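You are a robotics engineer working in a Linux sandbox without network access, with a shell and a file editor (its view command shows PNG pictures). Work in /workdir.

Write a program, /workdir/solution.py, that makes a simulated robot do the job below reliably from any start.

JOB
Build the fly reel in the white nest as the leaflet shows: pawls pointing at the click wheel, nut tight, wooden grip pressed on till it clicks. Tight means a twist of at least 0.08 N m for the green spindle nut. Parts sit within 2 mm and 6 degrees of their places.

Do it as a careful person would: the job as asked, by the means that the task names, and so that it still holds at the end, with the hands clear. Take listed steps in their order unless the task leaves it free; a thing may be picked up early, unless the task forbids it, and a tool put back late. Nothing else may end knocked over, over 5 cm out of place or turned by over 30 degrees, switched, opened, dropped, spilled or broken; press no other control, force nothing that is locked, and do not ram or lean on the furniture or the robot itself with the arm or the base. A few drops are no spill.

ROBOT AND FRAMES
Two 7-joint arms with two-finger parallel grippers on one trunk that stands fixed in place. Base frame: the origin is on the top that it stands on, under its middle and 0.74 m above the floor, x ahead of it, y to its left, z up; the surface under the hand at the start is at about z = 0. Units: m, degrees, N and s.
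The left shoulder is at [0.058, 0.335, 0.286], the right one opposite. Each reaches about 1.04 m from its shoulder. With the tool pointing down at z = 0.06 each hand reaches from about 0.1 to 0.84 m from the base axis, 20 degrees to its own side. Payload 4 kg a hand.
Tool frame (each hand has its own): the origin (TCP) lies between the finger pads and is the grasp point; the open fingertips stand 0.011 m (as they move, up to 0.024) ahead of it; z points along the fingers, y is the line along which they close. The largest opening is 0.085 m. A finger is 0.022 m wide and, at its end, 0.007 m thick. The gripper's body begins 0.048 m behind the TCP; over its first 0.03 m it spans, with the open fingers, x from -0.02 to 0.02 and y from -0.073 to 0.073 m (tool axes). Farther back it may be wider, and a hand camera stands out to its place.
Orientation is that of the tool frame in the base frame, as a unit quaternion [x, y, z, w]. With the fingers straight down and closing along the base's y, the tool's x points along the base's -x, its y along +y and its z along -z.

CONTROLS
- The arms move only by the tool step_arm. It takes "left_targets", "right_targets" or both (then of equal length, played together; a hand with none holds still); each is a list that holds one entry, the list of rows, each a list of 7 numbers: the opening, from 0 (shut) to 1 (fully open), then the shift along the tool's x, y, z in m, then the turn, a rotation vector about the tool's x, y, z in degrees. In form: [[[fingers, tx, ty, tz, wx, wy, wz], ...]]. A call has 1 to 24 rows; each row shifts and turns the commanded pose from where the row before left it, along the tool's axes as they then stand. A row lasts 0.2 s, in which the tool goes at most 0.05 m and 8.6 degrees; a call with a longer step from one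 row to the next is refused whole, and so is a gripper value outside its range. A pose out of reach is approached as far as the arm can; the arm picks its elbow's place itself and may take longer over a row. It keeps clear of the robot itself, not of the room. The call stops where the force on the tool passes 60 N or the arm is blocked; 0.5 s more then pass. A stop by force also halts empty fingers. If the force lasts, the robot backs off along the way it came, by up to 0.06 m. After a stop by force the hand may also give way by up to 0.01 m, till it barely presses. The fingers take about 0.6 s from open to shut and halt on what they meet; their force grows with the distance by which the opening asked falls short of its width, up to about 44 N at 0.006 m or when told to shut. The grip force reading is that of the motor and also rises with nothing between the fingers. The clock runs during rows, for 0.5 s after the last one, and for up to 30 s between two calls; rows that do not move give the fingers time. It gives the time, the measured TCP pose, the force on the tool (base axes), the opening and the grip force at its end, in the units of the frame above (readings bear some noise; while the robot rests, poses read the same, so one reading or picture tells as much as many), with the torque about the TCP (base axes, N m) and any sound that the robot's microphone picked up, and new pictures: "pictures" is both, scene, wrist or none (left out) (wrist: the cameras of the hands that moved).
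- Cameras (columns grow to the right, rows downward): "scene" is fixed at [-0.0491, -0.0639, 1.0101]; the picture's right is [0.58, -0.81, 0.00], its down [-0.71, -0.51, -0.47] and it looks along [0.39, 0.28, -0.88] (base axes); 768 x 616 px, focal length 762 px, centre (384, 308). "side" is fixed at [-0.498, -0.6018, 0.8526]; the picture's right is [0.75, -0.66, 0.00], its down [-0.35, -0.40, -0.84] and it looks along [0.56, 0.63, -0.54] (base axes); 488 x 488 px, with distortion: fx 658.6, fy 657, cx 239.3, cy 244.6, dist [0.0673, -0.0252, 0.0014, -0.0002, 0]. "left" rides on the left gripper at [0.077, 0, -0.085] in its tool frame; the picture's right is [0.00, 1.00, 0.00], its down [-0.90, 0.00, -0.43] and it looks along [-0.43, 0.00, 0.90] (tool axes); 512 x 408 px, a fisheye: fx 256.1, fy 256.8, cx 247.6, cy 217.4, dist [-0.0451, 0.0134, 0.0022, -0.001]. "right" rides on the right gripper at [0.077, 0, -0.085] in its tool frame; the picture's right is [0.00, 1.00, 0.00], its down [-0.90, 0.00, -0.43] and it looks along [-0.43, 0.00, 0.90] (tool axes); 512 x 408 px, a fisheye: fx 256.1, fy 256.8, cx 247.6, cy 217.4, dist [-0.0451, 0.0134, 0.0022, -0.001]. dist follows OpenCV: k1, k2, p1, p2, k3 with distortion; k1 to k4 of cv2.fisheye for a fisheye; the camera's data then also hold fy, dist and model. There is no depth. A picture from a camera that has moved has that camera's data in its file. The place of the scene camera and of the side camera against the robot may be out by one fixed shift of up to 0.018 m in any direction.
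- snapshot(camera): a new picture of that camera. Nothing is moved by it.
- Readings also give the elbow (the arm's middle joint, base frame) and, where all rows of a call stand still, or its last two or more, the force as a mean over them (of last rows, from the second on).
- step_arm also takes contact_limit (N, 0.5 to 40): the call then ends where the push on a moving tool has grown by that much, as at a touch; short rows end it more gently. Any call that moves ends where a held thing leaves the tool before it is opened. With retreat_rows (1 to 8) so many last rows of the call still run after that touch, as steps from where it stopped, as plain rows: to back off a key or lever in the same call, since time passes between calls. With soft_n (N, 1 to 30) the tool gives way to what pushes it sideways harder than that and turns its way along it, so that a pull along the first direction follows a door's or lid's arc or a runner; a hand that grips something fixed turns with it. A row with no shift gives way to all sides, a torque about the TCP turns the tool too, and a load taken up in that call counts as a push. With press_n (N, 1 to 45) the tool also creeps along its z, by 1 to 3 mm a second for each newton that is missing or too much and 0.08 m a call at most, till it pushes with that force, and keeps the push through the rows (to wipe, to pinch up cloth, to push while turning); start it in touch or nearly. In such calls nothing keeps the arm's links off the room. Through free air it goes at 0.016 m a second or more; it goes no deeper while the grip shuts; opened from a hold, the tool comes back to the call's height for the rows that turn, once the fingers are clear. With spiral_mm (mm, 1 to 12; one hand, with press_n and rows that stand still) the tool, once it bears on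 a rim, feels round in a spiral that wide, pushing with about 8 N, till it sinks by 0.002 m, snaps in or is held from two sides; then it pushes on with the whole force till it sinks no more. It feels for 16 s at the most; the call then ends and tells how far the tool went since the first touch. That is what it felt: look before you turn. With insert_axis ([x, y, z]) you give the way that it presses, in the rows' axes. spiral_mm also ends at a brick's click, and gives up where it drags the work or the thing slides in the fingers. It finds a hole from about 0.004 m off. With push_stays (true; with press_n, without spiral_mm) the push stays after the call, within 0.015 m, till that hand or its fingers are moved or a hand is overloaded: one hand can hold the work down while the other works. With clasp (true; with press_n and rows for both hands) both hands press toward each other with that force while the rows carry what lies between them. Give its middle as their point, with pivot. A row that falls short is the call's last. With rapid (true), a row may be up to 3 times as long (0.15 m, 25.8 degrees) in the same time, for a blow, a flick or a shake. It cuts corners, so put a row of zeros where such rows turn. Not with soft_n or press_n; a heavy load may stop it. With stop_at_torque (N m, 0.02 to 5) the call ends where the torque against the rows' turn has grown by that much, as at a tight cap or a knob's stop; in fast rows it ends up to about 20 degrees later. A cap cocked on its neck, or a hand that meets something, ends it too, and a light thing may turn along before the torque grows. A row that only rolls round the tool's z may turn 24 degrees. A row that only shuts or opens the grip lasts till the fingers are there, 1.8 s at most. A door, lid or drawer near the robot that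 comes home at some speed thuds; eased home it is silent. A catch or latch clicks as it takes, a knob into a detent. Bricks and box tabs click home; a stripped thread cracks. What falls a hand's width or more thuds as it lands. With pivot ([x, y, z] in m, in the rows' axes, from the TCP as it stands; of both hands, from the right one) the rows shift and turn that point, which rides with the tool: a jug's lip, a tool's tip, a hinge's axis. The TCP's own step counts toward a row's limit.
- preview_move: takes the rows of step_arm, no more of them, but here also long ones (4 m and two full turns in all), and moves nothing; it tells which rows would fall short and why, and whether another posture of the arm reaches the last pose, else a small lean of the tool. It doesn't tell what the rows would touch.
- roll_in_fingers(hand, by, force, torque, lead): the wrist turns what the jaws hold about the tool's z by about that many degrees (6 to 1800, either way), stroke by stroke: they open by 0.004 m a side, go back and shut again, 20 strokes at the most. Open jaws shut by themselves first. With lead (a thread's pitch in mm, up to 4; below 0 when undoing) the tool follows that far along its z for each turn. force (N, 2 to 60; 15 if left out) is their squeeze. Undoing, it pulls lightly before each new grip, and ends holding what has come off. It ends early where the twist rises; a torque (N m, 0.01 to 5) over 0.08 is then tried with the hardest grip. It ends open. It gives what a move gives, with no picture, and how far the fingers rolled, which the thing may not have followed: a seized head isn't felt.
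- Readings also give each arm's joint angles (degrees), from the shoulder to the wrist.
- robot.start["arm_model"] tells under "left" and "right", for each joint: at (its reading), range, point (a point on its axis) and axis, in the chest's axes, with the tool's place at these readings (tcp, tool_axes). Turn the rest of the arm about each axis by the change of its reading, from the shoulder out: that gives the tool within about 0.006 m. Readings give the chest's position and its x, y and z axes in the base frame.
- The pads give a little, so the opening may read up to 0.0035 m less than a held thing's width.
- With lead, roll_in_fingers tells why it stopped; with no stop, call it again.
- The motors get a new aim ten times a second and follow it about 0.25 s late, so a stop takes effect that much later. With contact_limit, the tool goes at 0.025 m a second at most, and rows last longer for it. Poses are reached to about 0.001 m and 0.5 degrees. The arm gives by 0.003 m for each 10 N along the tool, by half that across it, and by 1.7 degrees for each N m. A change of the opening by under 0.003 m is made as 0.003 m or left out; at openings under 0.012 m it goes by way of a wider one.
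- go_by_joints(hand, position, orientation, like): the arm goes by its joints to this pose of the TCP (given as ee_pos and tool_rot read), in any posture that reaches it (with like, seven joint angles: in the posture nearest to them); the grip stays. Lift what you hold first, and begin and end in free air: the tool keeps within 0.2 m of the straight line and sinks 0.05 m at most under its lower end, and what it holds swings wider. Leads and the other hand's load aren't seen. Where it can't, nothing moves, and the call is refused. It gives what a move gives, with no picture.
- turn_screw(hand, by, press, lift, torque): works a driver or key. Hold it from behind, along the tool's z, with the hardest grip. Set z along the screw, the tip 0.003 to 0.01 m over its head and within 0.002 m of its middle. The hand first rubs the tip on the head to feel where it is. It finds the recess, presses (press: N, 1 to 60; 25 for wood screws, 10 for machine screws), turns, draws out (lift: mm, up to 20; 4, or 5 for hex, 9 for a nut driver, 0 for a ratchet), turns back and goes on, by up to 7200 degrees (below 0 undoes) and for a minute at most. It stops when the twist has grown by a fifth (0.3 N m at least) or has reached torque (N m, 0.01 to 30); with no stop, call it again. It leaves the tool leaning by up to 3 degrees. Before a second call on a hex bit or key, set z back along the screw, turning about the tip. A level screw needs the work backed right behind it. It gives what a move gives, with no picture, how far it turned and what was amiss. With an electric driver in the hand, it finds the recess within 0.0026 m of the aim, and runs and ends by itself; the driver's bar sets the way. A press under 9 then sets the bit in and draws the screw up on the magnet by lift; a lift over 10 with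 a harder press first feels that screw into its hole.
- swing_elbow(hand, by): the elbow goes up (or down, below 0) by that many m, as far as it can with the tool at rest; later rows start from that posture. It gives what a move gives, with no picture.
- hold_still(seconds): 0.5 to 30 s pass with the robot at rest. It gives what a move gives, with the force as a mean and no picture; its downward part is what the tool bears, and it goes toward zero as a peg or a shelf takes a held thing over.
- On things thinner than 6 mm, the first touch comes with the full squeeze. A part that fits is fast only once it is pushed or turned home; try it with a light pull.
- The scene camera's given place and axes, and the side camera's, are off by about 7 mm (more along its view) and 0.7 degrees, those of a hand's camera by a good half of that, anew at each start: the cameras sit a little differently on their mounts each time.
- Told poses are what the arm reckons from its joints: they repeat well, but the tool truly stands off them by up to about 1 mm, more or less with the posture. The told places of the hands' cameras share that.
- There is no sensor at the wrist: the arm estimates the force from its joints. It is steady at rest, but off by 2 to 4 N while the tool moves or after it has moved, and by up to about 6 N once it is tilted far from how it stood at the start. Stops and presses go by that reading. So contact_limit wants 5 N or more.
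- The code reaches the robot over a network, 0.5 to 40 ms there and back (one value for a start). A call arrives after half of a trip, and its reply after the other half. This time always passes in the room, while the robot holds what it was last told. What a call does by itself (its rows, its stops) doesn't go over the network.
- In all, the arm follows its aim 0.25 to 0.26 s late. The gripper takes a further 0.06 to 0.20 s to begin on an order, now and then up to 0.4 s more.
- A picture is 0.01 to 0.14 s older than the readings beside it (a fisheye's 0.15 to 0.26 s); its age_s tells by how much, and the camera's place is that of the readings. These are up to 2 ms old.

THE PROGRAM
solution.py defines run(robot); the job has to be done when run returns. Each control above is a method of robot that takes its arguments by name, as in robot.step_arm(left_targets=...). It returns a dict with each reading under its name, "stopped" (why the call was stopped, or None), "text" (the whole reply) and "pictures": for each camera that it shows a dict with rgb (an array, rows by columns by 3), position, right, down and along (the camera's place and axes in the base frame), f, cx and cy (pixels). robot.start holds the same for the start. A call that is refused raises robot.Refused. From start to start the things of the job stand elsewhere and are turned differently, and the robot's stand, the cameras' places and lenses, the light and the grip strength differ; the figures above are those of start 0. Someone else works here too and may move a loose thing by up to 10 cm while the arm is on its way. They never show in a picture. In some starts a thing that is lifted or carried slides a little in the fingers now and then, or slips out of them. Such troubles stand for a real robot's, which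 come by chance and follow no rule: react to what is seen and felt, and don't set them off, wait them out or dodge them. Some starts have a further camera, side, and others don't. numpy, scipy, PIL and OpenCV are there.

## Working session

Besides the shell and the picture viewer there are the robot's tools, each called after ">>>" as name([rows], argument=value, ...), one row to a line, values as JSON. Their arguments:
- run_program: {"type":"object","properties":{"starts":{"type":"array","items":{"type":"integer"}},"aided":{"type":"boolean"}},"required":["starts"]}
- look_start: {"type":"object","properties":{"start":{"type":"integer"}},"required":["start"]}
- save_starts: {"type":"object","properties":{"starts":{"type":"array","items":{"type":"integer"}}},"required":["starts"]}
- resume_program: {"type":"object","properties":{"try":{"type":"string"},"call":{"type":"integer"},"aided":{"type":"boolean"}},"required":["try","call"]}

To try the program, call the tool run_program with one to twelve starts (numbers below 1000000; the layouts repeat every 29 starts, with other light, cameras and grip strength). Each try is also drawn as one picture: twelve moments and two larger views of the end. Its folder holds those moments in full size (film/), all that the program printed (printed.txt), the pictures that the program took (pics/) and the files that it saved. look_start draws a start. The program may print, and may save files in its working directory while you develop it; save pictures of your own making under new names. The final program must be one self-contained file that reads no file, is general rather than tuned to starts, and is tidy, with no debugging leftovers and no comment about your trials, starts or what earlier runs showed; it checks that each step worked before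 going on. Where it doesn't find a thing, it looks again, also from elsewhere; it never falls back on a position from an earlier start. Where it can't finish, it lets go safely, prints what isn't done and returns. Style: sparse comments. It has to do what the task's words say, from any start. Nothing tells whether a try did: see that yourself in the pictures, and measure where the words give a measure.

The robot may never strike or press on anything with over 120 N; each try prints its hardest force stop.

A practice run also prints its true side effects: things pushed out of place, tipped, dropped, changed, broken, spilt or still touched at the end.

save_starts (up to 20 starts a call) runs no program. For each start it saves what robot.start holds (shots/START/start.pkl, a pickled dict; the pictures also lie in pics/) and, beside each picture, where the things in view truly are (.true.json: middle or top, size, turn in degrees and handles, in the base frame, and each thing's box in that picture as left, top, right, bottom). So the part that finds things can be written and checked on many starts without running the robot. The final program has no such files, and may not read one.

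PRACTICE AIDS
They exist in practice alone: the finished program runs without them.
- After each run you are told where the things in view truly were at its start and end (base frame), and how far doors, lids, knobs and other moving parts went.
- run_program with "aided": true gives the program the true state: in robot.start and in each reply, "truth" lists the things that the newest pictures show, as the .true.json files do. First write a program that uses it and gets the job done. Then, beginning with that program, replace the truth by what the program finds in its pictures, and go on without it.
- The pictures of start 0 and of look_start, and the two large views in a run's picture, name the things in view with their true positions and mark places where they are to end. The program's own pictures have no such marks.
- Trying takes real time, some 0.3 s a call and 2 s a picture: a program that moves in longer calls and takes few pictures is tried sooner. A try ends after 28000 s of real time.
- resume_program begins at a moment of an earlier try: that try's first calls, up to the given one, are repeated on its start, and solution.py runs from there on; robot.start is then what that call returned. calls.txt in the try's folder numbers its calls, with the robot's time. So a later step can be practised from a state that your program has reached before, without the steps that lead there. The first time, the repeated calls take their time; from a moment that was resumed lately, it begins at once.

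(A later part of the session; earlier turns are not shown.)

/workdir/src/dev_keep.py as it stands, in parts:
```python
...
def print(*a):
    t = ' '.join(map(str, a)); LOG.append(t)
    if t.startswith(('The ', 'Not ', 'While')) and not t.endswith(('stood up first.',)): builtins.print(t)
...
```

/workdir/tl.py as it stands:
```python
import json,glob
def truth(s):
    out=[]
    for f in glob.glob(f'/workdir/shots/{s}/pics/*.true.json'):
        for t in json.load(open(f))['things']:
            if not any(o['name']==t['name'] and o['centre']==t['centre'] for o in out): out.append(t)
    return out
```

```bash
cd /workdir && sed -n 1,290p src/d_job.py
```

```text
TOUCH = 7
LEANS = (0, -15, 15, -30, 30, -45, 45)


@dataclass
class Hold:
    """The hand's pose in a part's axes, the width between the fingers, and how unhandy that is."""
    pose: Pose
    width: float
    cost: float = 0.0


@dataclass
class Grasp:
    """A part in the fingers, with its pose in the hand's axes."""
    arm: Arm
    part: Part
    held: Pose
    width: float


def plain_hold(kind, side, lean):
    """A leaning hand takes the part near the fingertips' low corner."""
    pose = hand_pose([0, 0, 0], side, lean)
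    low = 1.0 if lean >= 0 else -1.0
    z = kind.hold_z if not lean or kind.hold_z > 0.01 else 0.0013
    corner = [kind.hold_x, kind.hold_y, z] + low * toward(side) * max(0.011 * (1 - abs(lean) / 35), -0.002)
    cost = abs(lean) / 15 + abs(wrap(side - kind.sides[0])) / 200 * (len(kind.sides) < 24)
    return Hold(pose.shifted(corner - pose @ [0.011 * low, 0, tip_reach(kind.width)]), kind.width, cost)


def plain_holds(kind, leans=(0,), sides=None):
    return [plain_hold(kind, side, lean) for lean in leans for side in sides or kind.sides]


def spare_holds(kind):
    """Holds that are good enough to get a part out of a tight place: leaning, off centre, high or by its ends."""
    sides = sorted({(side + turn) % 360 for side in kind.sides for turn in (0, 180)})
    small = kind.radius < 0.02
    upright = plain_holds(kind, sides=sides)
    holds = upright + plain_holds(kind, LEANS[1:] if small else LEANS[1:5], sides)
    holds += [Hold(hold.pose @ placed([x, 0, 0]), hold.width, hold.cost + 1.5) for hold in upright for x in (-0.007, 0.007)]
    holds += [Hold(raised(hold.pose, 0.0055 - kind.hold_z), hold.width, hold.cost + 4) for hold in upright if kind.hold_z < 0.005]
    if small and kind.turns:
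        along = kind.points[:, 0]
        ends = replace(kind, width=np.ptp(along), hold_x=(along.min() + along.max()) / 2, hold_y=0.0, hold_z=0.002)
        holds += [Hold(hold.pose, hold.width, hold.cost + 1) for hold in plain_holds(ends, LEANS, (90, 270))]
    return holds


def carry_height(kind):
    return TRAVEL_Z + max(0.0, kind.hold_z - 0.005)


class Handler(Cell):
    """Picks parts up, carries them and puts them down."""

    def __init__(self, robot):
        super().__init__(robot)
        self.grasp = None

    def options(self, arm, part, targets, holds, limit):
        """Holds and targets for this arm, the handiest first."""
        points = self.obstacles(part)
        picks = []
        for hold in holds:
            pick = part.pose @ hold.pose
            tried = sum(np.linalg.norm(pick.p - old.p) < 0.006 and np.trace(pick.R.T @ old.R) > 2.95 for old in part.failed)
            picks.append((hold.cost + 4 * tried + self.awkward(arm, pick, hold.width + 0.012, points), hold))
        found = []
        for cost, hold in sorted((pick for pick in picks if pick[0] < limit), key=lambda pick: pick[0])[:24]:
            twist = arm.twist(part.pose @ hold.pose)
            cost += abs(twist - arm.twist(arm.aim)) / 600
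            puts = [cost + self.awkward(arm, put, hold.width + 0.006, points) + abs(arm.twist(put) - twist) / 300
                    for put in (target @ hold.pose for target in targets)]
            handy = [i for i in np.argsort(puts)[:3] if puts[i] < limit]
            found += [(puts[handy[0]] + 1.5 * arm.parked, hold, handy)] if handy else []
        return sorted(found, key=lambda option: option[0])

    def workable(self, arm, part, targets, options):
        """The first of the options that the arm can go through."""
        height = carry_height(part.kind)
        for cost, hold, handy in options:
            arm.opening = hold.width + 0.012
            pick = part.pose @ hold.pose
            way = self.route(arm, pick, height)
            for i in handy if arm.can_follow(way) else []:
                if arm.can_follow(way + self.route(arm, targets[i] @ hold.pose, height, pick)):
                    print('plan', part.kind.name, arm.side, np.round(hand_angles(pick)), np.round(hand_angles(targets[i] @ hold.pose)), hold.pose.p * 1000, round(hold.width * 1000), round(cost, 1), np.round(arm.joints))  # dev
                    return arm, hold, i
        return None

    def plan(self, part, targets, holds, limit):
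        """An arm, a hold and a target's index such that the part can be both taken and put."""
        options = {arm: self.options(arm, part, targets, holds, limit) for arm in self.arms}
        for arm in sorted(filter(options.get, self.arms), key=lambda arm: options[arm][0][0]):
            self.use(arm)
            found = self.workable(arm, part, targets, options[arm])
            if not found and arm.pose.p[2] < 0.3:
                self.stand_by(arm)
                found = self.workable(arm, part, targets, options[arm])
            if found:
                return found
        return None

    def lose(self, part, why):
        self.grasp = None
        self.parts = []
        self.fallen.add(part.kind.name)
        raise Again(why)

    def take(self, arm, part, hold):
        """Grips the part where it lies and notes its pose in the hand's axes."""
        kind, expected = part.kind, part.pose
        arm.opening = hold.width + 0.012
        for near in (False, True):
            pick = part.pose @ hold.pose
            view = (arm.look(raised(pick, kind.bulk[:, 2].max() - kind.hold_z + 0.008), contact_limit=TOUCH) if near else
                    self.travel(arm, overhead(pick, carry_height(kind)), carry_height(kind)))
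            if not self.find_again(part, view):
                self.mirages.append(part)
                self.lose(part, 'it was not where it had been seen')
            keep(view, 'take', part.kind, part.pose)  # dev
            if not kind.turns:
                part.pose = placed(part.pose.p, expected.yaw)
            if part.kind is not kind or flat(part.pose.p - expected.p) > 0.008 or abs(wrap(part.pose.yaw - expected.yaw)) > 20:
                raise Again('it lay elsewhere')
        pick = part.pose @ hold.pose
        part.failed.append(pick)
        arm.move(Pose(at_height(pick.p, arm.aim.p[2]), pick.R), pick, step=0.004, contact_limit=TOUCH)
        print('  down', (arm.pose.p - pick.p) * 1000, bool(arm.reply['stopped']), arm.force)  # dev
        if arm.pose.p[2] > pick.p[2] + 0.002:
            raise Again('the fingers met something')
        arm.jaws(0.0, look=True)
        view = arm.view()
        pose, score = self.fit_held(part, view, part.pose, 0.003)
        keep(view, 'closed', part.kind, pose)  # dev
        held = view.hand.inv() @ pose
        print('  closed', arm.width, round(score, 2), (hold.pose @ held).p * 1000, round((hold.pose @ held).yaw, 1))  # dev
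        if not -0.004 < arm.width - hold.width < 0.002 or score < 0.08:
            arm.jaws(hold.width + 0.012)
            raise Again('the fingers did not get it')
        part.pose, part.score = pose, score
        part.failed.pop()
        self.grasp = Grasp(arm, part, held, hold.width)

    def fit_held(self, part, view, expected, span):
        near, far = (fit(part.kind, [view], expected, reach, 10, backlit=True) for reach in (0.0004, span))
        pose, score = far if far[1] > near[1] + 0.03 else near
        if part.kind is PAWL and abs(wrap(pose.yaw - expected.yaw)) < 8:
            # The fingers shade a pawl too much to tell small turns.
            pose = Pose(pose.p, expected.R)
        return pose, score

    def check_width(self):
        arm = self.grasp.arm
        if arm.width < self.grasp.width - 0.005 or 'left the tool' in str(arm.reply['stopped']):
            self.lose(self.grasp.part, 'it slipped out of the fingers')

    def check_hold(self, view):
        """Looks at how the part sits in the fingers; tells whether it has stayed put."""
        part, held = self.grasp.part, self.grasp.held
        pose, score = self.fit_held(part, view, view.hand @ held, 0.006)
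        keep(view, 'hover', part.kind, pose)  # dev
        now = view.hand.inv() @ pose
        slid = held.inv() @ now
        print('  carried', self.grasp.arm.width, round(score, 2), slid.p * 1000, round(slid.yaw, 1))  # dev
        self.check_width()
        firm = flat(slid.p) < 0.0013 and abs(slid.yaw) < 8 and score > min(0.45 * part.score, 0.2)
        if firm:
            self.grasp.held = now
        return firm

    def carry(self, over):
        """Takes the held part to this pose and gives the picture from there."""
        arm, part = self.grasp.arm, self.grasp.part
        goal, height = over @ self.grasp.held.inv(), carry_height(part.kind)
        arm.move(raised(arm.aim, 0.012), step=0.006)
        self.check_width()
        there = arm.move(*self.route(arm, goal, height), look=True)
        self.check_width()
        return arm.view() if there else self.travel(arm, goal, height)

    def lower(self, pose, touch=TOUCH):
        """Lowers the held part towards the pose till it touches; gives how far above the pose it stopped."""
        arm = self.grasp.arm
        goal = pose @ self.grasp.held.inv()
        arm.move(Pose(at_height(goal.p, arm.aim.p[2] - 0.002), goal.R), rest=1)
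        arm.move(goal, step=0.003, contact_limit=touch)
        print('  lowered', (arm.pose.p - goal.p) * 1000, bool(arm.reply['stopped']), arm.force, arm.heard)  # dev
        self.check_width()
        return arm.pose.p[2] - goal.p[2]

    def let_go(self):
        arm = self.grasp.arm
        arm.ease()
        arm.jaws(self.grasp.width + 0.006)
        self.grasp = None

    def step_back(self, arm, rise=0.04):
        return arm.look(raised(arm.aim, 0.01), raised(arm.aim, rise))

    def set_down(self, target, kind=None):
        """Stands the held part on the table; kind and target tell how it stands there."""
        arm, part = self.grasp.arm, self.grasp.part
        self.check_hold(self.carry(raised(target, 0.02)))
        self.lower(raised(target, -0.003), 5)
        self.let_go()
        part.kind, part.pose = (kind, placed(at_height(target @ (UP * part.kind.radius), 0))) if kind else (part.kind, target)
        view = self.step_back(arm)
        keep(view, 'down', part.kind, part.pose)  # dev
        if not self.find_again(part, view):
            self.lose(part, 'it did not stay where it was put')

    def free_spots(self, part):
        """Poses on clear table, in easy reach of both arms if that can be."""
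        points = np.vstack([self.obstacles(part), self.around])
        points = points[points[:, 2] < 0.07, :2]
        spots = self.nest @ block(range(-200, 101, 15), range(-270, 271, 15), [0])
        room = cKDTree(points).query(spots[:, :2])[0] - part.kind.extent
        arms = sum(np.abs(np.linalg.norm((spots - arm.shoulder)[:, :2], axis=1) - 0.48) < 0.19 for arm in self.arms)
        good = (room > 0.012) & (arms > 0) & (np.abs(self.nest.inv() @ spots).max(1) > 0.07)
        for post in self.posts:
            good &= np.linalg.norm((spots - post)[:, :2], axis=1) > 0.19
        cost = (np.linalg.norm(spots - part.pose.p, axis=1) + np.linalg.norm(spots - self.nest.p, axis=1)
                - 5 * np.minimum(room, 0.045) - 0.3 * arms)
        chosen = []
        for p in spots[good][cost[good].argsort()]:
            if len(chosen) < 5 and all(flat(p - other) > 0.05 for other in chosen):
                chosen.append(p)
        return [placed(p, yaw) for p in chosen for yaw in range(0, 360, 30)]

    def set_aside(self):
        """Puts the held part down on clear table, or else back where it came from."""
        arm, part, hold = self.grasp.arm, self.grasp.part, self.grasp.held.inv()
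        points, height = self.obstacles(part), carry_height(part.kind)
        cost = lambda spot_: (self.awkward(arm, spot_ @ hold, self.grasp.width + 0.012, points) + 10 * flat(spot_.p - arm.aim.p)
                              + abs(arm.twist(spot_ @ hold) - arm.twist(arm.aim)) / 300)
        handy = [spot_ for spot_ in sorted(self.free_spots(part), key=cost)[:6] if cost(spot_) < 20]
        self.set_down(next((spot_ for spot_ in handy if arm.can_follow(self.route(arm, spot_ @ hold, height))), part.pose))

    def fetch(self, part, targets, holds):
        """Brings a part that lies awkwardly to a clear spot from which one of the holds takes it to a target."""
        points = self.obstacles(part)
        puts = [(hold.cost + min(self.awkward(arm, target @ hold.pose, hold.width + 0.006, points) for target in targets),
                 arm, hold) for arm in self.arms for hold in holds]
        least = min(put[0] for put in puts)
        spots = [spot_ for spot_ in self.free_spots(part) if all(flat(spot_.p - old) > 0.02 for old in part.stops)
                 and any(cost < least + 2 and self.awkward(arm, spot_ @ hold.pose, hold.width + 0.012, points) < 1
                         for cost, arm, hold in puts)]
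        plan = spots and self.plan(part, spots, spare_holds(part.kind), 20)
        if not plan:
            raise Trouble(f'the {part.kind.name} lies out of reach')
        arm, hold, i = plan
        self.take(arm, part, hold)
        self.set_down(spots[i])
        part.stops.append(part.pose.p)
        raise Again('it had to be moved first')

    def pick_for(self, part, targets, holds=None):
        """Takes the part in a way that suits one of the targets; gives that target's index."""
        holds = holds or plain_holds(part.kind)
        arm, hold, i = self.plan(part, targets, holds, 10) or self.fetch(part, targets, holds)
        self.take(arm, part, hold)
        return i

    def stand_up(self, part):
        kind = part.kind
        lean, shift, turn, result = kind.righting
        tilt = Pose(-UP * (kind.points @ rot_y(-turn).T)[:, 2].min(), rot_y(-turn))
        targets = [spot_ @ tilt for spot_ in self.free_spots(part)]
        hold = plain_hold(replace(kind, hold_x=kind.hold_x + shift), kind.sides[0], lean)
        self.set_down(targets[self.pick_for(part, targets, [replace(hold, cost=1.5)])], result)
        raise Again('it had to be stood up first')

    def poise(self, arm, top, gap):
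        """Brings the fingertips, this far apart, just over the height top."""
        arm.move(Pose(at_height(arm.aim.p, top + tip_reach(gap) + 0.003), arm.aim.R))
        arm.spread(gap)

    def drag_round(self, arm, top, gap, pivot, by):
        """Turns a part about an upright axis by the friction of the fingertips on its top."""
        touch = Pose(top + UP * tip_reach(gap), arm.aim.R)
        arm.spread(gap)
        arm.move(raised(touch, 0.02), raised(touch, 0.004))
        arm.move(raised(touch, -0.0025), step=0.002, contact_limit=TOUCH)
        print('  touched', (arm.pose.p - touch.p) * 1000, bool(arm.reply['stopped']), arm.force)  # dev
        n = math.ceil(abs(by) / 5)
```

```bash
cd /workdir && sed -n 290,540p src/d_job.py; cat src/dev_keep.py; cat mk.sh; cat kv.py; cat st.py; cat ed.py
```

```text
        n = math.ceil(abs(by) / 5)
        arm.move(*(placed(pivot, by * (k + 1) / n) @ placed(-pivot) @ arm.aim for k in range(n)), rest=2, loaded=True)


ORDER = [FRAME, WHEEL, PAWL, PAWL, SPRING, SPRING, BEARING, SPACER, BEARING, SPOOL, NUT, GRIP]

# Heights over the frame's underside, and for the grip over the spool's.
SPINDLE_TOP = 60.6 * MM
PIN_TOP = 13.5 * MM
STACK = {1: 5.3 * MM, 6: 12.5 * MM, 7: 20.5 * MM, 8: 34.5 * MM, 9: 15 * MM}
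HUB_TOP = 36 * MM
SPOOL_TURN = -90
NUT_START, NUT_SEAT = 58.5 * MM, 52.7 * MM
GRIP_SEAT, GRIP_PIN_TOP = 27.5 * MM, 40 * MM


def any_turn(p):
    return [placed(p, yaw) for yaw in range(0, 360, 15)]


class Job(Handler):
    """The leaflet's steps."""

    def locate(self, base, view):
        """Updates the pose of the frame or the spool, unless it is mostly hidden."""
        pose, score = fit(base.kind, [view], base.pose, 0.003, 2 if base.kind is FRAME else 12)
        keep(view, 'base', base.kind, pose)  # dev
        print('  base', (base.pose.inv() @ pose).p[:2] * 1000, round(wrap(pose.yaw - base.pose.yaw), 2), round(score, 2))  # dev
        if score > 0.17:
            # Against the small parts, the frame's outline fits a little too far from the camera.
            base.pose = pose.shifted(0.0007 * toward(hand_angles(view.hand)[0])) if base.kind is FRAME else pin_side(view, pose)

    def bring(self, part, base, places, tip, drop=0.0):
        """Fetches a part and holds it over the pin whose tip is at this height; gives its place there."""
        place = places[self.pick_for(part, [raised(base.pose @ place, drop + MM) for place in places])]
        view = self.carry(raised(base.pose @ place, tip - place.p[2] + 0.012))
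        if not self.check_hold(view):
            raise Again('it slid in the fingers')
        if part.kind is not SPOOL:
            before = base.pose @ place.p
            self.locate(base, view)
            if flat(base.pose @ place.p - before) > 0.012:
                raise Again('its pin is elsewhere')
        return place

    def thread(self, part, base, places, tip, drop=-0.002):
        """Lowers a part over its pin; gives its place and how far above it it stopped."""
        place = self.bring(part, base, places, tip, max(drop, 0))
        arm, seat, missed = self.grasp.arm, base.pose @ place, tip - place.p[2] - 0.0025
        arm.heard = ''
        high = self.lower(raised(seat, drop)) + drop
        if high > (0.02 if part.kind is SPOOL else missed):
            arm.feel_round()
            self.check_width()
            high = (arm.pose @ self.grasp.held).p[2] - seat.p[2]
            if high > missed:
                raise Again('it missed its pin')
            arm.move(raised(arm.aim, drop - high), step=0.003, contact_limit=TOUCH)
            high = (arm.pose @ self.grasp.held).p[2] - seat.p[2]
        return place, high

    def inspect(self, part, base, place, view):
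        """Finds the part that was put at this place; gives how far off it is, in m and degrees."""
        part.pose, part.score = fit(part.kind, [view], base.pose @ place, 0.003, 15)
        if part.kind is PAWL:
            part.pose = polish(PAWL, view, part.pose)
        off = (base.pose @ place).inv() @ part.pose
        keep(view, 'placed', part.kind, part.pose)  # dev
        print('  placed', off.p[:2] * 1000, round(off.yaw, 1), round(part.score, 2))  # dev
        return (flat(off.p), off.yaw) if part.score > 0.5 * part.kind.least else (math.inf, 0.0)

    def put_frame(self, part):
        self.pick_for(part, [self.nest @ placed(SEAT)], plain_holds(FRAME, LEANS[:5]))
        arm, seat = self.grasp.arm, self.nest @ placed(SEAT)
        if not self.check_hold(self.carry(raised(seat, 0.025))):
            raise Again('it slid in the fingers')
        if self.lower(raised(seat, -0.003)) > 0.0055:
            raise Again('it met the pegs')
        self.let_go()
        off, turn = self.inspect(part, Part(FRAME, self.nest), placed(SEAT), self.step_back(arm, 0.05))
        if off > 0.002 or abs(turn) > 4:
            raise Again('it did not settle between the pegs')

    def press_home(self, arm, part, seat, high):
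        """Pushes a part down the spindle with a fingertip on either side; gives how far above its seat it ends."""
        top = seat.p[2] + (HUB_TOP if part.kind is SPOOL else part.kind.top)
        for _ in range(4):
            self.poise(arm, top + high, np.clip(part.kind.width - 0.006, 0.01, 0.014))
            missing = arm.press(top, lambda missing, gain, push: missing < 0.0013 and gain < MM and push > 12)
            arm.jaws(part.kind.width + 0.008, look=True)
            if missing < 0.002:
                return missing
            pose, score = fit(part.kind, [arm.view()], raised(seat, missing), 0.003)
            across = arm.aim.R[:, 1]
            print('  stuck', (pose.p - arm.aim.p) @ arm.aim.R * 1000, score)  # dev
            arm.move(raised(arm.aim, 0.003))
            if score > 0.5 * part.kind.least:
                arm.move(arm.aim.shifted(across * (across @ (pose.p - arm.aim.p))))
        raise Trouble(f'the {part.kind.name} stays {missing / MM:.0f} mm above its seat')

    def put_on_spindle(self, part):
        frame, seat = self.built[0], UP * STACK[len(self.built)]
        place, high = self.thread(part, frame, [placed(seat, SPOOL_TURN)] if part.kind is SPOOL else any_turn(seat), SPINDLE_TOP)
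        arm, tight = self.grasp.arm, high > 0.0015
        if tight and part.kind is BEARING:
            # Started while it is still held, it does not cock on the spindle.
            deepest = arm.aim.p[2] - 0.015
            arm.press((frame.pose @ seat)[2] + 0.006, lambda missing, gain, push: missing < 0 or arm.aim.p[2] < deepest)
        self.let_go()
        if tight or part.kind is BEARING:
            high = self.press_home(arm, part, frame.pose @ place, max(high, 0))
        view = self.step_back(arm, 0.1 - arm.aim.p[2] + 0.02 * (part.kind is SPOOL))
        if part.kind is not SPOOL:
            self.locate(frame, view)
        seen = self.inspect(part, frame, place, view)[0] < 0.004
        if high < -0.003 or not (seen or part.kind is BEARING):
            self.lose(part, 'it is not on the spindle')
        if not seen:
            part.pose = frame.pose @ place

    def put_on_pin(self, part):
        frame = self.built[0]
        first = placed(PAWL_PIN + UP * FLOOR, 90) if part.kind is PAWL else placed(SPRING_POST + UP * FLOOR)
        places = [place for place in (first, HALF_TURN @ first)
                  if all(flat((frame.pose @ place).p - other.pose.p) > 0.005 for other in self.built)]
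        place, _ = self.thread(part, frame, places, PIN_TOP, 0.0045 if part.kind is PAWL else 0.002)
        arm = self.grasp.arm
        self.let_go()
        for tries_left in range(3, -1, -1):
            view = self.step_back(arm, 0.095 - arm.aim.p[2])
            self.locate(frame, view)
            off, turn = self.inspect(part, frame, place, view)
            if off > 0.0028:
                self.lose(part, 'it is not on its pin')
            if abs(turn) < (2.5 if tries_left else 4.5):
                return
            if tries_left:
                pin, along = (frame.pose @ place).p, arm.aim.R[:, 0]
                clear_of_wheel = 0.005 * along * np.sign(along @ (pin - frame.pose.p))
                self.drag_round(arm, pin + clear_of_wheel + UP * part.kind.top, 0.0065, pin, -turn - np.sign(turn))
        raise Again('it does not point the right way')

    def put_nut(self, part):
        spool, below = self.built[-1], STACK[9]
        place = self.bring(part, spool, any_turn(UP * (NUT_START - below)), SPINDLE_TOP - below + 0.006)
        arm, on_thread, turned = self.grasp.arm, spool.pose @ place @ self.grasp.held.inv(), 0.0
        # If it took the thread in a firm grip, it would jolt the reel and swing the pawls.
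        arm.settle(raised(on_thread, 0.004))
        print('  settled', (arm.pose.p - on_thread.p) * 1000); keep(arm.view(), 'release', NUT, arm.pose @ self.grasp.held); was = (arm.pose @ self.grasp.held).p  # dev
        self.let_go()
        if self.inspect(part, spool, place, arm.look(on_thread))[0] > 0.003:
            self.lose(part, 'it fell off the spindle')
        print('  snapped by', (part.pose.p - was) @ arm.pose.R * 1000); start = arm.pose.p[2]  # dev
        arm.move(Pose(at_height((part.pose.p + spool.pose.p) / 2, on_thread.p[2]), on_thread.R))
        for _ in range(4):
            arm.follow(self.robot.roll_in_fingers(hand=arm.side, by=1080, force=15, torque=0.15, lead=0.9))
            arm.opening = arm.width
            turned += arm.reply.get('fingers rolled', 0)
            print('  rolled', extras(arm.reply), round((start - arm.pose.p[2]) * 1000, 1))  # dev
            if arm.reply['stopped']:
                break
        tight = 'twist' in str(arm.reply['stopped'])
        arm.jaws(part.kind.width + 0.01)
        view = self.step_back(arm)
        self.locate(spool, view)
        if self.inspect(part, spool, placed(UP * (NUT_SEAT - below)), view)[0] > 0.006:
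            self.lose(part, 'it fell off the spindle')
        if not tight or turned < 1200:
            raise Trouble('the nut did not run down tight')

    def put_grip(self, part):
        spool = self.built[-2]
        place, high = self.thread(part, spool, any_turn(GRIP_PIN + UP * GRIP_SEAT), GRIP_PIN_TOP)
        arm = self.grasp.arm
        self.let_go()
        top = (spool.pose @ place).p[2] + GRIP_LENGTH
        self.poise(arm, top + high, 0.0)
        arm.press(top, lambda missing, gain, push: 'snap' in arm.heard and gain < MM and push > 8)
        for _ in range(3):
            view = self.step_back(arm, 0.03)
            self.locate(spool, view)
            if self.inspect(part, spool, place, view)[0] > 0.004:
                self.lose(part, 'it is not on its pin')
            if 'snap' not in arm.heard:
                raise Trouble('the grip did not click')
            turn = wrap(self.built[0].pose.yaw + SPOOL_TURN - spool.pose.yaw)
            print('  spool off', turn)  # dev
            if abs(turn) < 2.5:
                break
            self.drag_round(arm, spool.pose @ (place.p + UP * GRIP_LENGTH), 0.0, spool.pose.p, turn)

    def step(self, needed):
        kind = needed[0]
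        if not any(part.kind.name == kind.name for part in self.parts):
            self.survey(needed)
        part = min((part for part in self.parts if part.kind.name == kind.name), key=lambda part: flat(part.pose.p - self.nest.p))
        if part.kind.righting:
            self.stand_up(part)
        steps = {FRAME: self.put_frame, PAWL: self.put_on_pin, SPRING: self.put_on_pin, NUT: self.put_nut, GRIP: self.put_grip}
        steps.get(kind, self.put_on_spindle)(part)
        self.parts.remove(part)
        self.built.append(part)

    def build(self):
        self.seek_nest()
        while len(self.built) < len(ORDER):
            needed = ORDER[len(self.built):]
            for _ in range(16):
                try:
                    dump_job(self, needed[0].name)  # dev
                    if self.grasp:
                        self.set_aside()
                    self.step(needed)
                    break
                except Again as why:
                    print(f'The {needed[0].name} once more: {why}.')
            else:
                raise Trouble(f'the {needed[0].name} could not be fitted')

    def withdraw(self):
        """Frees the hands and takes them away from the work."""
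        if self.grasp:
            try:
                self.set_aside()
            except Again as why:
                print(f'While putting the part down: {why}.')
        for arm in self.arms:
            self.park(arm)


def run(robot):
    robot = Counted(robot)  # dev
    job = Job(robot)
    if load_job(job): job.seek_nest = lambda: None  # dev
    try:
        job.build()
        print('The fly reel is built.')
    except Trouble as trouble:
        print(f'Not done: {trouble}. Still to fit:', ', '.join(kind.name for kind in ORDER[len(job.built):]))
    finally:  # dev
        dev_end()  # dev
    job.withdraw()


import pickle, base64, zlib
np.set_printoptions(precision=2, suppress=True, linewidth=200)
KEPT, STATES = [], []
RESUME = None
def keep(v, tag, kind, pose):
    d = dict(v.__dict__); d['gains'] = np.ones(3); d['rgb'] = np.clip(v.rgb, 0, 255).astype(np.uint8)
    for k in ('told', 'pose', 'hand'): d[k] = (d[k].p, d[k].R)
    KEPT.append((tag, [n for n, k in globals().items() if k is kind][0], (pose.p, pose.R), d))
class Counted:
    def __init__(self, robot): self.r, self.n, self.start = robot, 0, robot.start
    def __getattr__(self, name):
        f = getattr(self.r, name)
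        if name == 'Refused': return f
        def call(**k):
            self.n += 1
            return f(**k)
        return call
import io
def dump_job(job, label):
    class P(pickle.Pickler):
        def persistent_id(self, o):
            if isinstance(o, Counted): return 'robot'
            if isinstance(o, Kind) or isinstance(o, type) and o.__module__ == __name__:
                return [n for n, k in globals().items() if k is o][0]
            if isinstance(o, dict) and 'time_s' in o: return 'reply'
            if isinstance(o, View): return 'none'
    b = io.BytesIO(); P(b).dump({k: v for k, v in job.__dict__.items() if k != 'seek_nest'})
    STATES.append((label, job.robot.n, b.getvalue()))
    print('== state', len(STATES) - 1, label, 'call', job.robot.n)
def load_job(job):
    if not RESUME: return False
    class U(pickle.Unpickler):
        def persistent_load(self, n):
            return {'robot': job.robot, 'reply': job.robot.start, 'none': None}[n] if n in ('robot', 'reply', 'none') else globals()[n]
    job.robot.n = RESUME[0]
    old = U(io.BytesIO(zlib.decompress(base64.b64decode(RESUME[1])))).load()
    for new_arm, old_arm in zip(job.arms, old['arms']):
        for k, v in new_arm.__dict__.items(): old_arm.__dict__.setdefault(k, v)
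    job.__dict__.update(old)
    for part in job.parts: part.__dict__.setdefault('stops', [])
    return True
def dev_end():
    pickle.dump(KEPT, open('kept.pkl', 'wb')); pickle.dump(STATES, open('states.pkl', 'wb'))
def extras(reply):
    return {k: v for k, v in reply.items() if v is not None and not k.startswith(('truth', 'time_s', 'left_', 'chest', 'text', 'pictures', 'right_', 'right joints', 'left joints', 'stopped in'))}
import builtins
LOG = []
def print(*a):
    t = ' '.join(map(str, a)); LOG.append(t)
    if t.startswith(('The ', 'Not ', 'While')) and not t.endswith(('stood up first.',)): builtins.print(t)
_end = dev_end
def dev_end():
    _end(); open('log.txt', 'w').write('\n'.join(LOG) + '\n')
def verdict():
    T = next((d['truth'] for *_, d in KEPT[::-1] if d.get('truth')), None)
    F = [t for t in T or [] if t['name'] == 'fly reel frame']
    if not F: return
    F = F[0]; fp = placed(at_height(F['centre'], 0) - 0.008 * toward(F['yaw'] + 90), F['yaw'] + 90)
    want = {'bronze click wheel': [(0, 0, 15.3)], 'red pawl': [(0, 21.2, 14), (0, -21.2, 14)], 'pawl spring': [(4, 31.2, 14), (-4, -31.2, 14)],
            'small spool bearing': [(0, 0, 23), (0, 0, 45)], 'brass bearing spacer': [(0, 0, 34)], 'fly reel spool': [(0, 0, 41)],
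            'green spindle nut': [(0, 0, 66)], 'wooden grip': [(0, -38.2, 61.3)]}
    out, n = [], 0
    for t in T:
        if t['name'] in want:
            n += 1
            d = min(np.linalg.norm(fp.inv() @ t['centre'] * 1000 - w) for w in want[t['name']])
            yaw = abs(wrap(2 * (t['yaw'] - F['yaw'])) / 2) if 'pawl' in t['name'] else abs(wrap(t['yaw'] - F['yaw'])) if t['name'] == 'fly reel spool' else 0
            if d > 1.6 or yaw > 3.5 or t['tilt'] > 3: out.append((t['name'], round(d, 1), yaw, t['tilt']))
    print('The verdict:', n, 'seen; frame z', F['centre'][2], 'tilt', F['tilt'], 'odd:', out)
_end2 = dev_end
def dev_end():
    verdict(); _end2()
#!/bin/sh
# mk.sh | mk.sh final | mk.sh resume RUN STATE
cd /workdir
if [ "$1" = final ]; then cat src/a_core.py src/b_parts.py src/c_cell.py src/d_job.py | grep -v '# dev$' > solution.py
else cat src/a_core.py src/b_parts.py src/c_cell.py src/dev_keep.py src/d_job.py > solution.py; fi
if [ "$1" = resume ]; then python3 - "$2" "$3" <<'PY'
import sys,glob,pickle,base64,zlib
f=sorted(glob.glob(f'runs/{sys.argv[1]}*/states.pkl'))[-1]
label,n,b=pickle.load(open(f,'rb'))[int(sys.argv[2])]
open('solution.py','a').write(f'\nRESUME=({n},{base64.b64encode(zlib.compress(b))!r})\n')
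print('resume',f.split('/')[1],'call',n,label)
PY
fi
python3 -c "import solution" && wc -l solution.py
from dv import *
def kept(run):
    f=sorted(glob.glob(f'/workdir/runs/{run}*/kept.pkl'))[-1]
    return [(tag,getattr(S,k,None),S.Pose(*p),mkview(d)) for tag,k,p,d in pickle.load(open(f,'rb'))]
if __name__=='__main__':
    K=kept(sys.argv[1]); a=int(sys.argv[2]) if len(sys.argv)>2 else 0; b=int(sys.argv[3]) if len(sys.argv)>3 else a+30
    tags=sys.argv[4].split(',') if len(sys.argv)>4 else None
    ims=[]
    for i,(tag,k,p,v) in enumerate(K):
        if a<=i<b and (not tags or tag in tags):
            ims.append(draw(k,v,p,*((240,1) if k.radius>0.02 else (120,2) if k is S.SPRING else (80,3)),f'{i} {tag} {k.name}'))
    print(len(K)); save('a',tile(ims,6))
from kv import *
import io
exec(compile(open('src/d_job.py').read(),'d','exec'),S.__dict__)
class R: pass
def state(run,n):
    f=sorted(glob.glob(f'runs/{run}*/states.pkl'))[-1]; s=int(f.split('start')[1].split('/')[0])
    r=R(); r.start=pickle.load(open(f'shots/{s%29}/start.pkl','rb'))
    class U(pickle.Unpickler):
        def persistent_load(self,n): return {'robot':r,'reply':r.start,'none':None}[n] if n in('robot','reply','none') else getattr(S,n)
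    j=S.Job(r); j.__dict__.update(U(io.BytesIO(pickle.load(open(f,'rb'))[n][2])).load()); return j
def sub(path, *pairs):
    s = open(path).read()
    for a, b in zip(pairs[::2], pairs[1::2]):
        assert s.count(a) == 1, (s.count(a), a)
        s = s.replace(a, b)
    open(path, 'w').write(s)
def between(path, a, b, new):
    s = open(path).read()
    assert s.count(a) == 1, (s.count(a), a)
    i = s.index(a); j = s.index(b, i + len(a))
    open(path, 'w').write(s[:i] + new + s[j:])
A, B, C, D = ('src/%s.py' % n for n in ('a_core', 'b_parts', 'c_cell', 'd_job'))
```

```bash
cd /workdir && cat dv.py; ls runs/045_start65 runs/045_start65/pics | head -30; sed -n 258,266p runs/045_start65/calls.txt | cut -c1-300; sed -n 68,75p runs/045_start65/calls.txt | cut -c1-300
```

```text
import sys, pickle, glob, os
sys.path.insert(0,'/workdir')
import numpy as np, cv2
np.set_printoptions(precision=4, suppress=True, linewidth=200)
from tl import truth
import types
S=types.ModuleType('S'); sys.modules['S']=S
for f in sorted(glob.glob('/workdir/src/[a-c]_*.py')):
    exec(compile(open(f).read(),f,'exec'),S.__dict__)
def mkview(d):
    v=S.View.__new__(S.View); v.__dict__.update(d)
    v.rgb=d['rgb'].astype(np.float32)*np.float32(d['gains'])
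    for k in ('told','pose','hand'): setattr(v,k,S.Pose(*d[k]))
    return v
def survey(s):
    f=sorted(glob.glob(f'/workdir/runs/*_start{s}/survey.pkl'))[-1]
    d=pickle.load(open(f,'rb'))
    return [mkview(v) for v in d['views']], S.placed(*d['nest'])
def save(name,rgb):
    cv2.imwrite('/workdir/v/'+name+'.png',np.clip(rgb,0,255).astype(np.uint8)[...,::-1])
def tile(ims,k):
    ims=list(ims); ims+=[ims[0]*0]*(-len(ims)%k)
    return np.vstack([np.hstack(ims[i:i+k]) for i in range(0,len(ims),k)])
FIX13={'left':np.r_[np.array([0.445,-0.842,1.51])/1000,np.radians([-0.109,-0.068,-0.227])],'right':np.r_[np.array([-1.479,-1.243,7.713])/1000,np.radians([0.184,0.579,-0.343])]}
def oldviews(run,tag):
    log=pickle.load(open(f'/workdir/runs/{run}/log.pkl','rb'))
    out=[]
    for side in ('left','right'):
        n=[e for e in log if e['side']==side and e['tag']=='nest']
        if not n: continue
        v=S.View(n[0]['pic'],FIX13[side],np.ones(3)); nest=S.find_nest(v)
        g=np.array([200,200,190.])/np.median(v.sample(nest@S.plan_grid(S.UP*0.005,0.04,0.004)),axis=(0,1))
        for e in log:
            if e['tag']==tag and e['side']==side:
                v=S.View(e['pic'],FIX13[side],g); v.hand=S.Pose(e.get('cp'),e.get('cR')); out.append(v)
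    return out
def draw(kind,v,pose,size=80,zoom=3,label=''):
    o=S.Outline(kind,v,pose); c=(o.uv.min(0)+o.uv.max(0))/2
    im=cv2.resize(cv2.getRectSubPix(v.rgb,(size,size),tuple(map(float,c))),None,fx=zoom,fy=zoom,interpolation=cv2.INTER_CUBIC)
    sup=o.support(np.zeros((1,4)))[0]
    for p,s in zip((o.uv-c+size/2)*zoom-0.5,sup):
        cv2.circle(im,tuple(np.round(p).astype(int).tolist()),0,(0,255,0) if s>0.3 else (255,255,0) if s>0 else (255,0,255),-1)
    im=np.clip(im,0,255).astype(np.uint8)
    cv2.putText(im,label,(2,12),0,0.42,(255,255,255),1)
    return im
KN={'fly reel frame':S.FRAME,'bronze click wheel':S.WHEEL,'red pawl':S.PAWL,'pawl spring':S.SPRING,'small spool bearing':S.BEARING,'brass bearing spacer':S.SPACER,'fly reel spool':S.SPOOL,'green spindle nut':S.NUT,'wooden grip':S.LYING_GRIP}
def tpose(t):
    c=S.at_height(t['centre'],0); y=t['yaw']; n=t['name']
    if n=='pawl spring': return S.placed(c-0.0183*S.toward(y+90),y+90)
    if n=='red pawl': return S.placed(c+0.002*S.toward(y),y+180)
    if n=='wooden grip': return S.placed(c,y+180)
    if n=='fly reel frame': return S.placed(c-0.008*S.toward(y+90),y+90)
    return S.placed(c,y)
runs/045_start65:
calls.txt
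film
film.png
kept.pkl
log.txt
pics
printed.txt
solution.py
states.pkl

runs/045_start65/pics:
000_left.json
000_left.png
000_right.json
000_right.png
000_scene.json
000_scene.png
000_side.json
000_side.png
003_right.json
003_right.png
006_right.json
006_right.png
008_right.json
008_right.png
011_right.json
011_right.png
013_right.json
013_right.png
258 616.1 s step_arm
259 617.4 s step_arm
260 619.0 s preview_move
261 619.0 s preview_move
262 623.3 s step_arm
263 626.7 s step_arm
264 626.8 s preview_move
265 632.3 s step_arm
266 637.2 s step_arm
68 159.8 s step_arm
69 160.8 s preview_move
70 160.8 s preview_move
71 166.1 s step_arm
72 166.8 s step_arm
73 170.4 s step_arm
74 170.6 s preview_move
75 176.4 s step_arm
```

```bash
cd /workdir && for s in 58 59 63 64; do echo "#### $s"; grep -v "^    push" runs/045_start$s/log.txt | grep -B7 "once more" | cut -c1-220; done
```

```text
#### 58
  placed [ 0.64 -0.19] 4.3 0.78
  touched [-0.66  0.18  0.31] True [ 1.4 -0.6  1.4]
  base [-0.09  0.81] -0.27 0.3
  placed [ 0.49 -0.21] 4.3 0.79
  touched [ 0.29 -0.15  0.4 ] True [ 0.3 -0.7  2.8]
  base [0.35 0.58] 0.27 0.33
  placed [0.63 0.16] 5.1 0.77
The pawl once more: it does not point the right way.
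== state 3 pawl call 102
plan pawl left [-48.  -0.] [-60.  -0.] [-6.06 -3.5  28.2 ] 12 6.4 [ 17.  17.  -8. 138.   5.  25.  74.]
  seen [ 0.26 -0.29] -4.5 0.81
  seen [-0.34  0.12] 0.7 0.59
  down [ 0.19 -0.31  3.6 ] True [0.6 0.4 1.7]
The pawl once more: the fingers met something.
--
  seen [ 0.1  -0.11] -1.4 0.77
  seen [-0.46  0.08] 1.1 0.51
  down [ 0.83 -0.52  1.54] False [0.6 0.3 5.7]
  closed 0.012 0.25 [ 1.37  0.59 -0.8 ] 0.0
  carried 0.012 0.28 [-0.04 -0.04 -0.  ] 0.0
  lowered [-0.02 -0.4   3.15] True [ 0.1 -0.4  0.6] 
  seen [ 0.2  -0.37] -2.0 0.59
The pawl once more: it had to be moved first.
--
  lowered [0.44 0.6  1.57] False [-0.1  0.4  3. ] 
  base [1.39 0.32] -0.15 0.37
  placed [-0.3   0.17] -0.8 0.5
== state 8 spring call 162
plan spring right [38. -0.] [20. -0.] [ 0.   0.  28.7] 11 3.9 [ 51.  73. -66.  43.  61.  87. 109.]
  seen [-0.11  0.71] 0.0 0.59
  seen [-31.93  47.58] 17.2 0.59
The spring once more: it lay elsewhere.
--
  seen [0.71 1.07] 0.0 0.73
  seen [0.52 0.06] 0.0 0.56
  down [-0.2  -0.02 -0.62] False [-0.1  0.4  0.2]
  closed 0.0156 0.4 [0.09 0.1  0.44] -0.0
  carried 0.0156 0.63 [-0.1  -0.03  0.  ] -0.0
  lowered [-0.61 -0.52  2.92] True [-0.7 -0.3 -0.1] 
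  seen [-0.61 -0.11] 0.0 0.9
The bearing once more: it had to be moved first.
--
  base [-0.83 -0.23] 0.0 0.33
  placed [-0.67 -0.13] -0.0 0.33
== state 13 bearing call 248
plan bearing right [ 75. -30.] [ 45. -30.] [-1.07 -4.   27.76] 16 2.1 [ 52.  62. -45.  57.  40.  75. -54.]
  seen [0.   1.12] 0.0 0.78
  seen [-0.27  0.11] 0.0 0.89
  down [-0.21  0.08  4.54] False [-1.7  1.5  2.1]
The bearing once more: the fingers met something.
--
  seen [0.19 0.38] 0.0 0.76
  seen [-0.34 -0.63] 0.0 0.86
  down [-0.83  0.07 -0.46] False [-2.   2.1  1.3]
  closed 0.0156 0.67 [-0.05  0.68 -0.5 ] -0.1
  carried 0.0156 0.19 [ 0.48 -0.02  0.  ] 0.0
  lowered [-0.08  0.29  3.05] True [-1.4  0.9  2.8] 
  seen [-0.28  0.16] 0.0 0.64
The bearing once more: it had to be moved first.
--
  seen [0. 1.] -1.8 0.61
  seen [-0.06  0.23] 0.6 0.49
  down [-0.73 -0.17 -0.69] False [-2.7  1.6  0.1]
  closed 0.0152 0.34 [0.24 0.04 0.76] -0.1
  carried 0.0152 0.3 [ 0.31 -0.08 -0.  ] -0.4
  lowered [ 0.02 -0.01  2.34] True [2.2 0.9 2.3] 
  seen [-0.26  0.96] 0.0 0.45
The grip once more: it had to be stood up first.
#### 59
  seen [ 2.05 -0.56] 0.0 0.59
  seen [-0.32  0.32] 0.0 0.41
  down [ 0.34 -0.01  0.14] False [0.2 0.6 0.4]
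  closed 0.0108 0.32 [-0.43  0.45 -0.21] -0.8
  carried 0.0108 0.45 [-0.11 -0.15  0.  ] 0.1
  lowered [ 0.27 -0.04  2.74] True [0.6 0.1 2.8] 
  seen [ 0.53 -0.3 ] 0.3 0.54
The spring once more: it had to be moved first.
--
== state 9 bearing call 197
plan bearing right [-30.  -0.] [-63.  -0.] [ 0.  0. 26.] 16 2.8 [ 35.  29. -26.  64.  12.  90. -53.]
  seen [ 0.71 -0.25] 0.0 0.65
  seen [-0.27  0.51] 0.0 0.6
  down [1.75 1.06 0.  ] False [-0.4 -1.1  2.9]
  closed 0.0159 0.32 [-0.75  0.05  0.23] 0.1
  carried 0.0159 0.41 [-3.41  0.49 -0.  ] 0.0
The bearing once more: it slid in the fingers.
--
  seen [ 1.15 -0.22] 0.0 0.9
plan bearing right [-60.  -0.] [-63.  -0.] [ 0.  0. 26.] 16 0.2 [  60.   62.   -9.   48.    8.   70. -127.]
  seen [-0.35  0.31] 0.0 0.98
  seen [ 0.06 -0.03] 0.0 0.91
  down [ 0.69 -0.26 -0.3 ] False [ 0.2 -0.5  1.2]
  closed 0.0159 0.61 [-0.68  0.56  0.43] -0.1
  carried 0.0159 0.46 [-3.62  1.8  -0.  ] 0.0
The bearing once more: it slid in the fingers.
--
  seen [-0.8  -0.36] 0.0 0.91
plan bearing right [-60.  -0.] [-63.  -0.] [ 0.  0. 26.] 16 0.2 [  60.   62.   -9.   48.    8.   70. -127.]
  seen [ 0.09 -0.34] 0.0 0.98
  seen [0.08 0.26] 0.0 0.88
  down [ 0.37 -0.27 -0.4 ] False [-0.3 -1.   2.2]
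  closed 0.0156 0.61 [-0.67  0.47  0.46] 0.3
  carried 0.0156 0.42 [-3.33  1.39  0.  ] 0.0
The bearing once more: it slid in the fingers.
--
  seen [ 0.45 -1.06] -1.0 0.54
  seen [-0.23  0.48] 0.7 0.44
  down [ 0.18  0.24 -0.19] False [0.8 1.9 0.1]
  closed 0.0153 0.34 [ 0.06 -0.12  0.09] 0.1
  carried 0.0153 0.38 [ 0.6   0.12 -0.  ] 0.4
  lowered [0.64 0.09 2.63] True [-1.9 -0.9  2.3] 
  seen [ 0.12 -0.42] 0.0 0.48
The grip once more: it had to be stood up first.
#### 63
stock 12 / 12 [('fram', 241, 335, 0, 0.53), ('spoo', 362, -116, 0, 0.93), ('clic', 223, -38, 0, 0.74), ('nut', 267, 223, 0, 0.61), ('bear', 205, 223, 0, 0.99), ('bear', 41, 143, 0, 0.89), ('grip', 437, 103, 0, 0.65), ('s
plan frame left [ 4. 15.] [244.  15.] [-0.96 -1.67 59.22] 8 2.0 [  53.   13.   44.  116.    1.   71. -149.]
  seen [-0.16 -0.22] -0.3 0.51
  seen [ 0.07 -0.11] 0.1 0.49
  down [-0.2  -0.57 -0.52] False [ 1.3 -0.6 -0.4]
  closed 0.0076 0.4 [-0.63  0.13  0.44] -0.5
   SHORT [303.51 108.25  89.78] [244.  15.] [320.3 335.  132.5] [ 4. 15.] [ 0.7 -0.8 -0.8] [26.8, 23.1, 37.8, 122.7, -15.1, 55.0, 16.6] {'stopped': 'stopped in row 4 (left hand): the held thing left the tool; the command
The frame once more: it slipped out of the fingers.
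--
  closed 0.0076 0.41 [-0.02  0.19  0.23] 0.3
  carried 0.0076 0.46 [-0.04 -0.12 -0.  ] 0.1
  lowered [0.76 0.65 2.93] True [-0.2  0.4  1.3] 
  placed [0.25 0.62] -0.5 0.51
== state 2 click wheel call 83
plan click wheel right [60. -0.] [63. -0.] [ 0.    0.   25.68] 23 0.0 [ 30.  51. -56.  89.  46.  65. -34.]
  seen [-0.46  0.  ] 0.0 0.57
The click wheel once more: it was not where it had been seen.
--
== state 11 spool call 259
plan spool right [12. -0.] [33. -0.] [ 0.    0.   50.88] 23 0.0 [ 43.  43. -31.  90.  26.  54. -49.]
  seen [-0.13  0.15] 0.0 0.97
  seen [-0.22 -0.01] -0.2 0.8
  down [0.26 0.6  0.22] False [-0.7 -0.3 -0.1]
  closed 0.0236 0.74 [ 0.1   0.13 -0.23] 0.6
   SHORT [303.77 111.39 129.7 ] [32.  0.] [ 361.4 -115.4  130.5] [12.  0.] [-1.2 -0.7 -0.9] [13.4, 25.8, -29.4, 114.9, 18.1, 43.8, -41.2] {'stopped': 'stopped in row 4 (right hand): the held thing left the tool; the comm
The spool once more: it slipped out of the fingers.
--
  seen [0.33 0.21] -0.5 0.5
  seen [0.36 0.73] 1.3 0.42
  down [ 0.28  0.26 -0.52] False [-0.1 -0.1  0.6]
  closed 0.0151 0.29 [-0.03  0.15 -0.37] 0.0
  carried 0.0151 0.37 [ 0.18 -0.02 -0.  ] -0.4
  lowered [-0.04 -0.31  3.09] True [-1.  -1.1  0.2] 
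  seen [-0.36 -0.27] 0.8 0.51
The grip once more: it had to be moved first.
== state 15 grip call 337
plan grip left [ 31. -55.] [30. 31.] [21.01 -0.   24.19] 15 3.1 [ 24.  34. -52.  64.  26.  93. -64.]
  seen [0.69 0.25] -0.8 0.49
The grip once more: it was not where it had been seen.
--
  seen [ 1.33 -0.37] 1.5 0.47
  seen [0.32 0.42] -0.5 0.33
  down [-0.12 -0.13 -0.89] False [-0.7 -0.2 -0.1]
  closed 0.0151 0.27 [-0.38  0.15  0.78] 0.7
  carried 0.0151 0.38 [ 0.63  0.23 -0.  ] 0.0
  lowered [ 0.73 -0.17  2.6 ] True [ 1.1 -0.3 -1.9] 
  seen [0.33 0.69] 0.0 0.55
The grip once more: it had to be stood up first.
#### 64
== state 0 frame call 5
right fix [-3.87  1.36  2.32] [-0.53 -0.04  0.26] nest [0.34 0.07 0.  ] -4.1522800318198 0.1945979938512096 5
   unwound [-59.1, 27.5, 20.1, 63.5, -9.3, 90.6, -37.9]
left fix [-1.47 -0.23 -3.99] [-0.01  0.04 -0.66] nest [0.34 0.07 0.  ] -2.9581352912639716 0.5177291802225852 5
stock 12 / 12 [('fram', 438, 248, 0, 0.52), ('spoo', 343, -122, 0, 0.92), ('clic', 243, 80, 0, 0.69), ('nut', 132, 71, 0, 0.65), ('bear', 270, 231, 0, 0.96), ('bear', 154, 128, 0, 0.86), ('grip', 246, 153, 0, 0.58), ('sp
plan frame left [-9. -0.] [87. -0.] [ 0.   0.  57.2] 8 0.7 [  44.   13.   28.  115.    2.   72. -157.]
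  seen [-0.82  2.4 ] 0.0 0.57
The frame once more: it was not where it had been seen.
--
  seen [-3.27  3.74] -1.2 0.41
  seen [ 0.32 -0.17] -0.2 0.33
  down [-0.13 -0.17 -0.19] False [ 1.7  2.  -0.4]
  closed 0.0152 0.23 [-0.17  0.02  0.33] -0.3
  carried 0.0152 0.35 [0.52 0.03 0.  ] -0.0
  lowered [-0.23 -0.07  2.68] False [-0.6 -0.9  3.8] 
  seen [ 0.19 -0.74] 0.0 0.48
The grip once more: it had to be stood up first.
```

```bash
cd /workdir && ls runs/045_start65/pics | grep png | tr '\n' ' '; python3 - <<'E'
import cv2,numpy as np,glob
ims=[cv2.imread(f) for n in ('072','073','262','263') for f in glob.glob(f'runs/045_start65/pics/{n}_*.png')]
print(len(ims))
cv2.imwrite('v/a.png',np.vstack([np.hstack(ims[:2]),np.hstack(ims[2:4])]))
E
```

```text
000_left.png 000_right.png 000_scene.png 000_side.png 003_right.png 006_right.png 008_right.png 011_right.png 013_right.png 016_right.png 020_right.png 022_right.png 025_right.png 027_right.png 042_left.png 044_left.png 047_left.png 049_left.png 052_left.png 054_left.png 057_left.png 061_left.png 062_left.png 065_left.png 067_left.png 072_left.png 076_left.png 077_left.png 080_left.png 082_left.png 089_left.png 093_left.png 095_left.png 099_left.png 101_left.png 110_right.png 113_right.png 115_right.png 117_right.png 120_right.png 122_right.png 124_right.png 126_right.png 137_left.png 139_left.png 142_left.png 144_left.png 151_right.png 153_right.png 155_right.png 158_right.png 162_right.png 165_right.png 166_right.png 168_right.png 170_right.png 175_right.png 178_right.png 179_right.png 181_right.png 183_right.png 190_right.png 195_right.png 207_left.png 209_left.png 211_left.png 213_left.png 217_left.png 220_left.png 221_left.png 224_left.png 226_left.png 231_left.png 234_left.png 235_left.png 237_left.png 241_left.png 245_left.png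 254_right.png 255_right.png 257_right.png 259_right.png 288_right.png 289_right.png 292_right.png 294_right.png 296_right.png 298_right.png 303_right.png 306_right.png 307_right.png 311_right.png 313_right.png 315_right.png 317_right.png 326_left.png 328_left.png 1Traceback (most recent call last):
  File "<stdin>", line 4, in <module>
    return _nx.concatenate(arrs, 1, dtype=dtype, casting=casting)
           ~~~~~~~~~~~~~~~^^^^^^^^^^^^^^^^^^^^^^^^^^^^^^^^^^^^^^^
ValueError: need at least one array to concatenate
```

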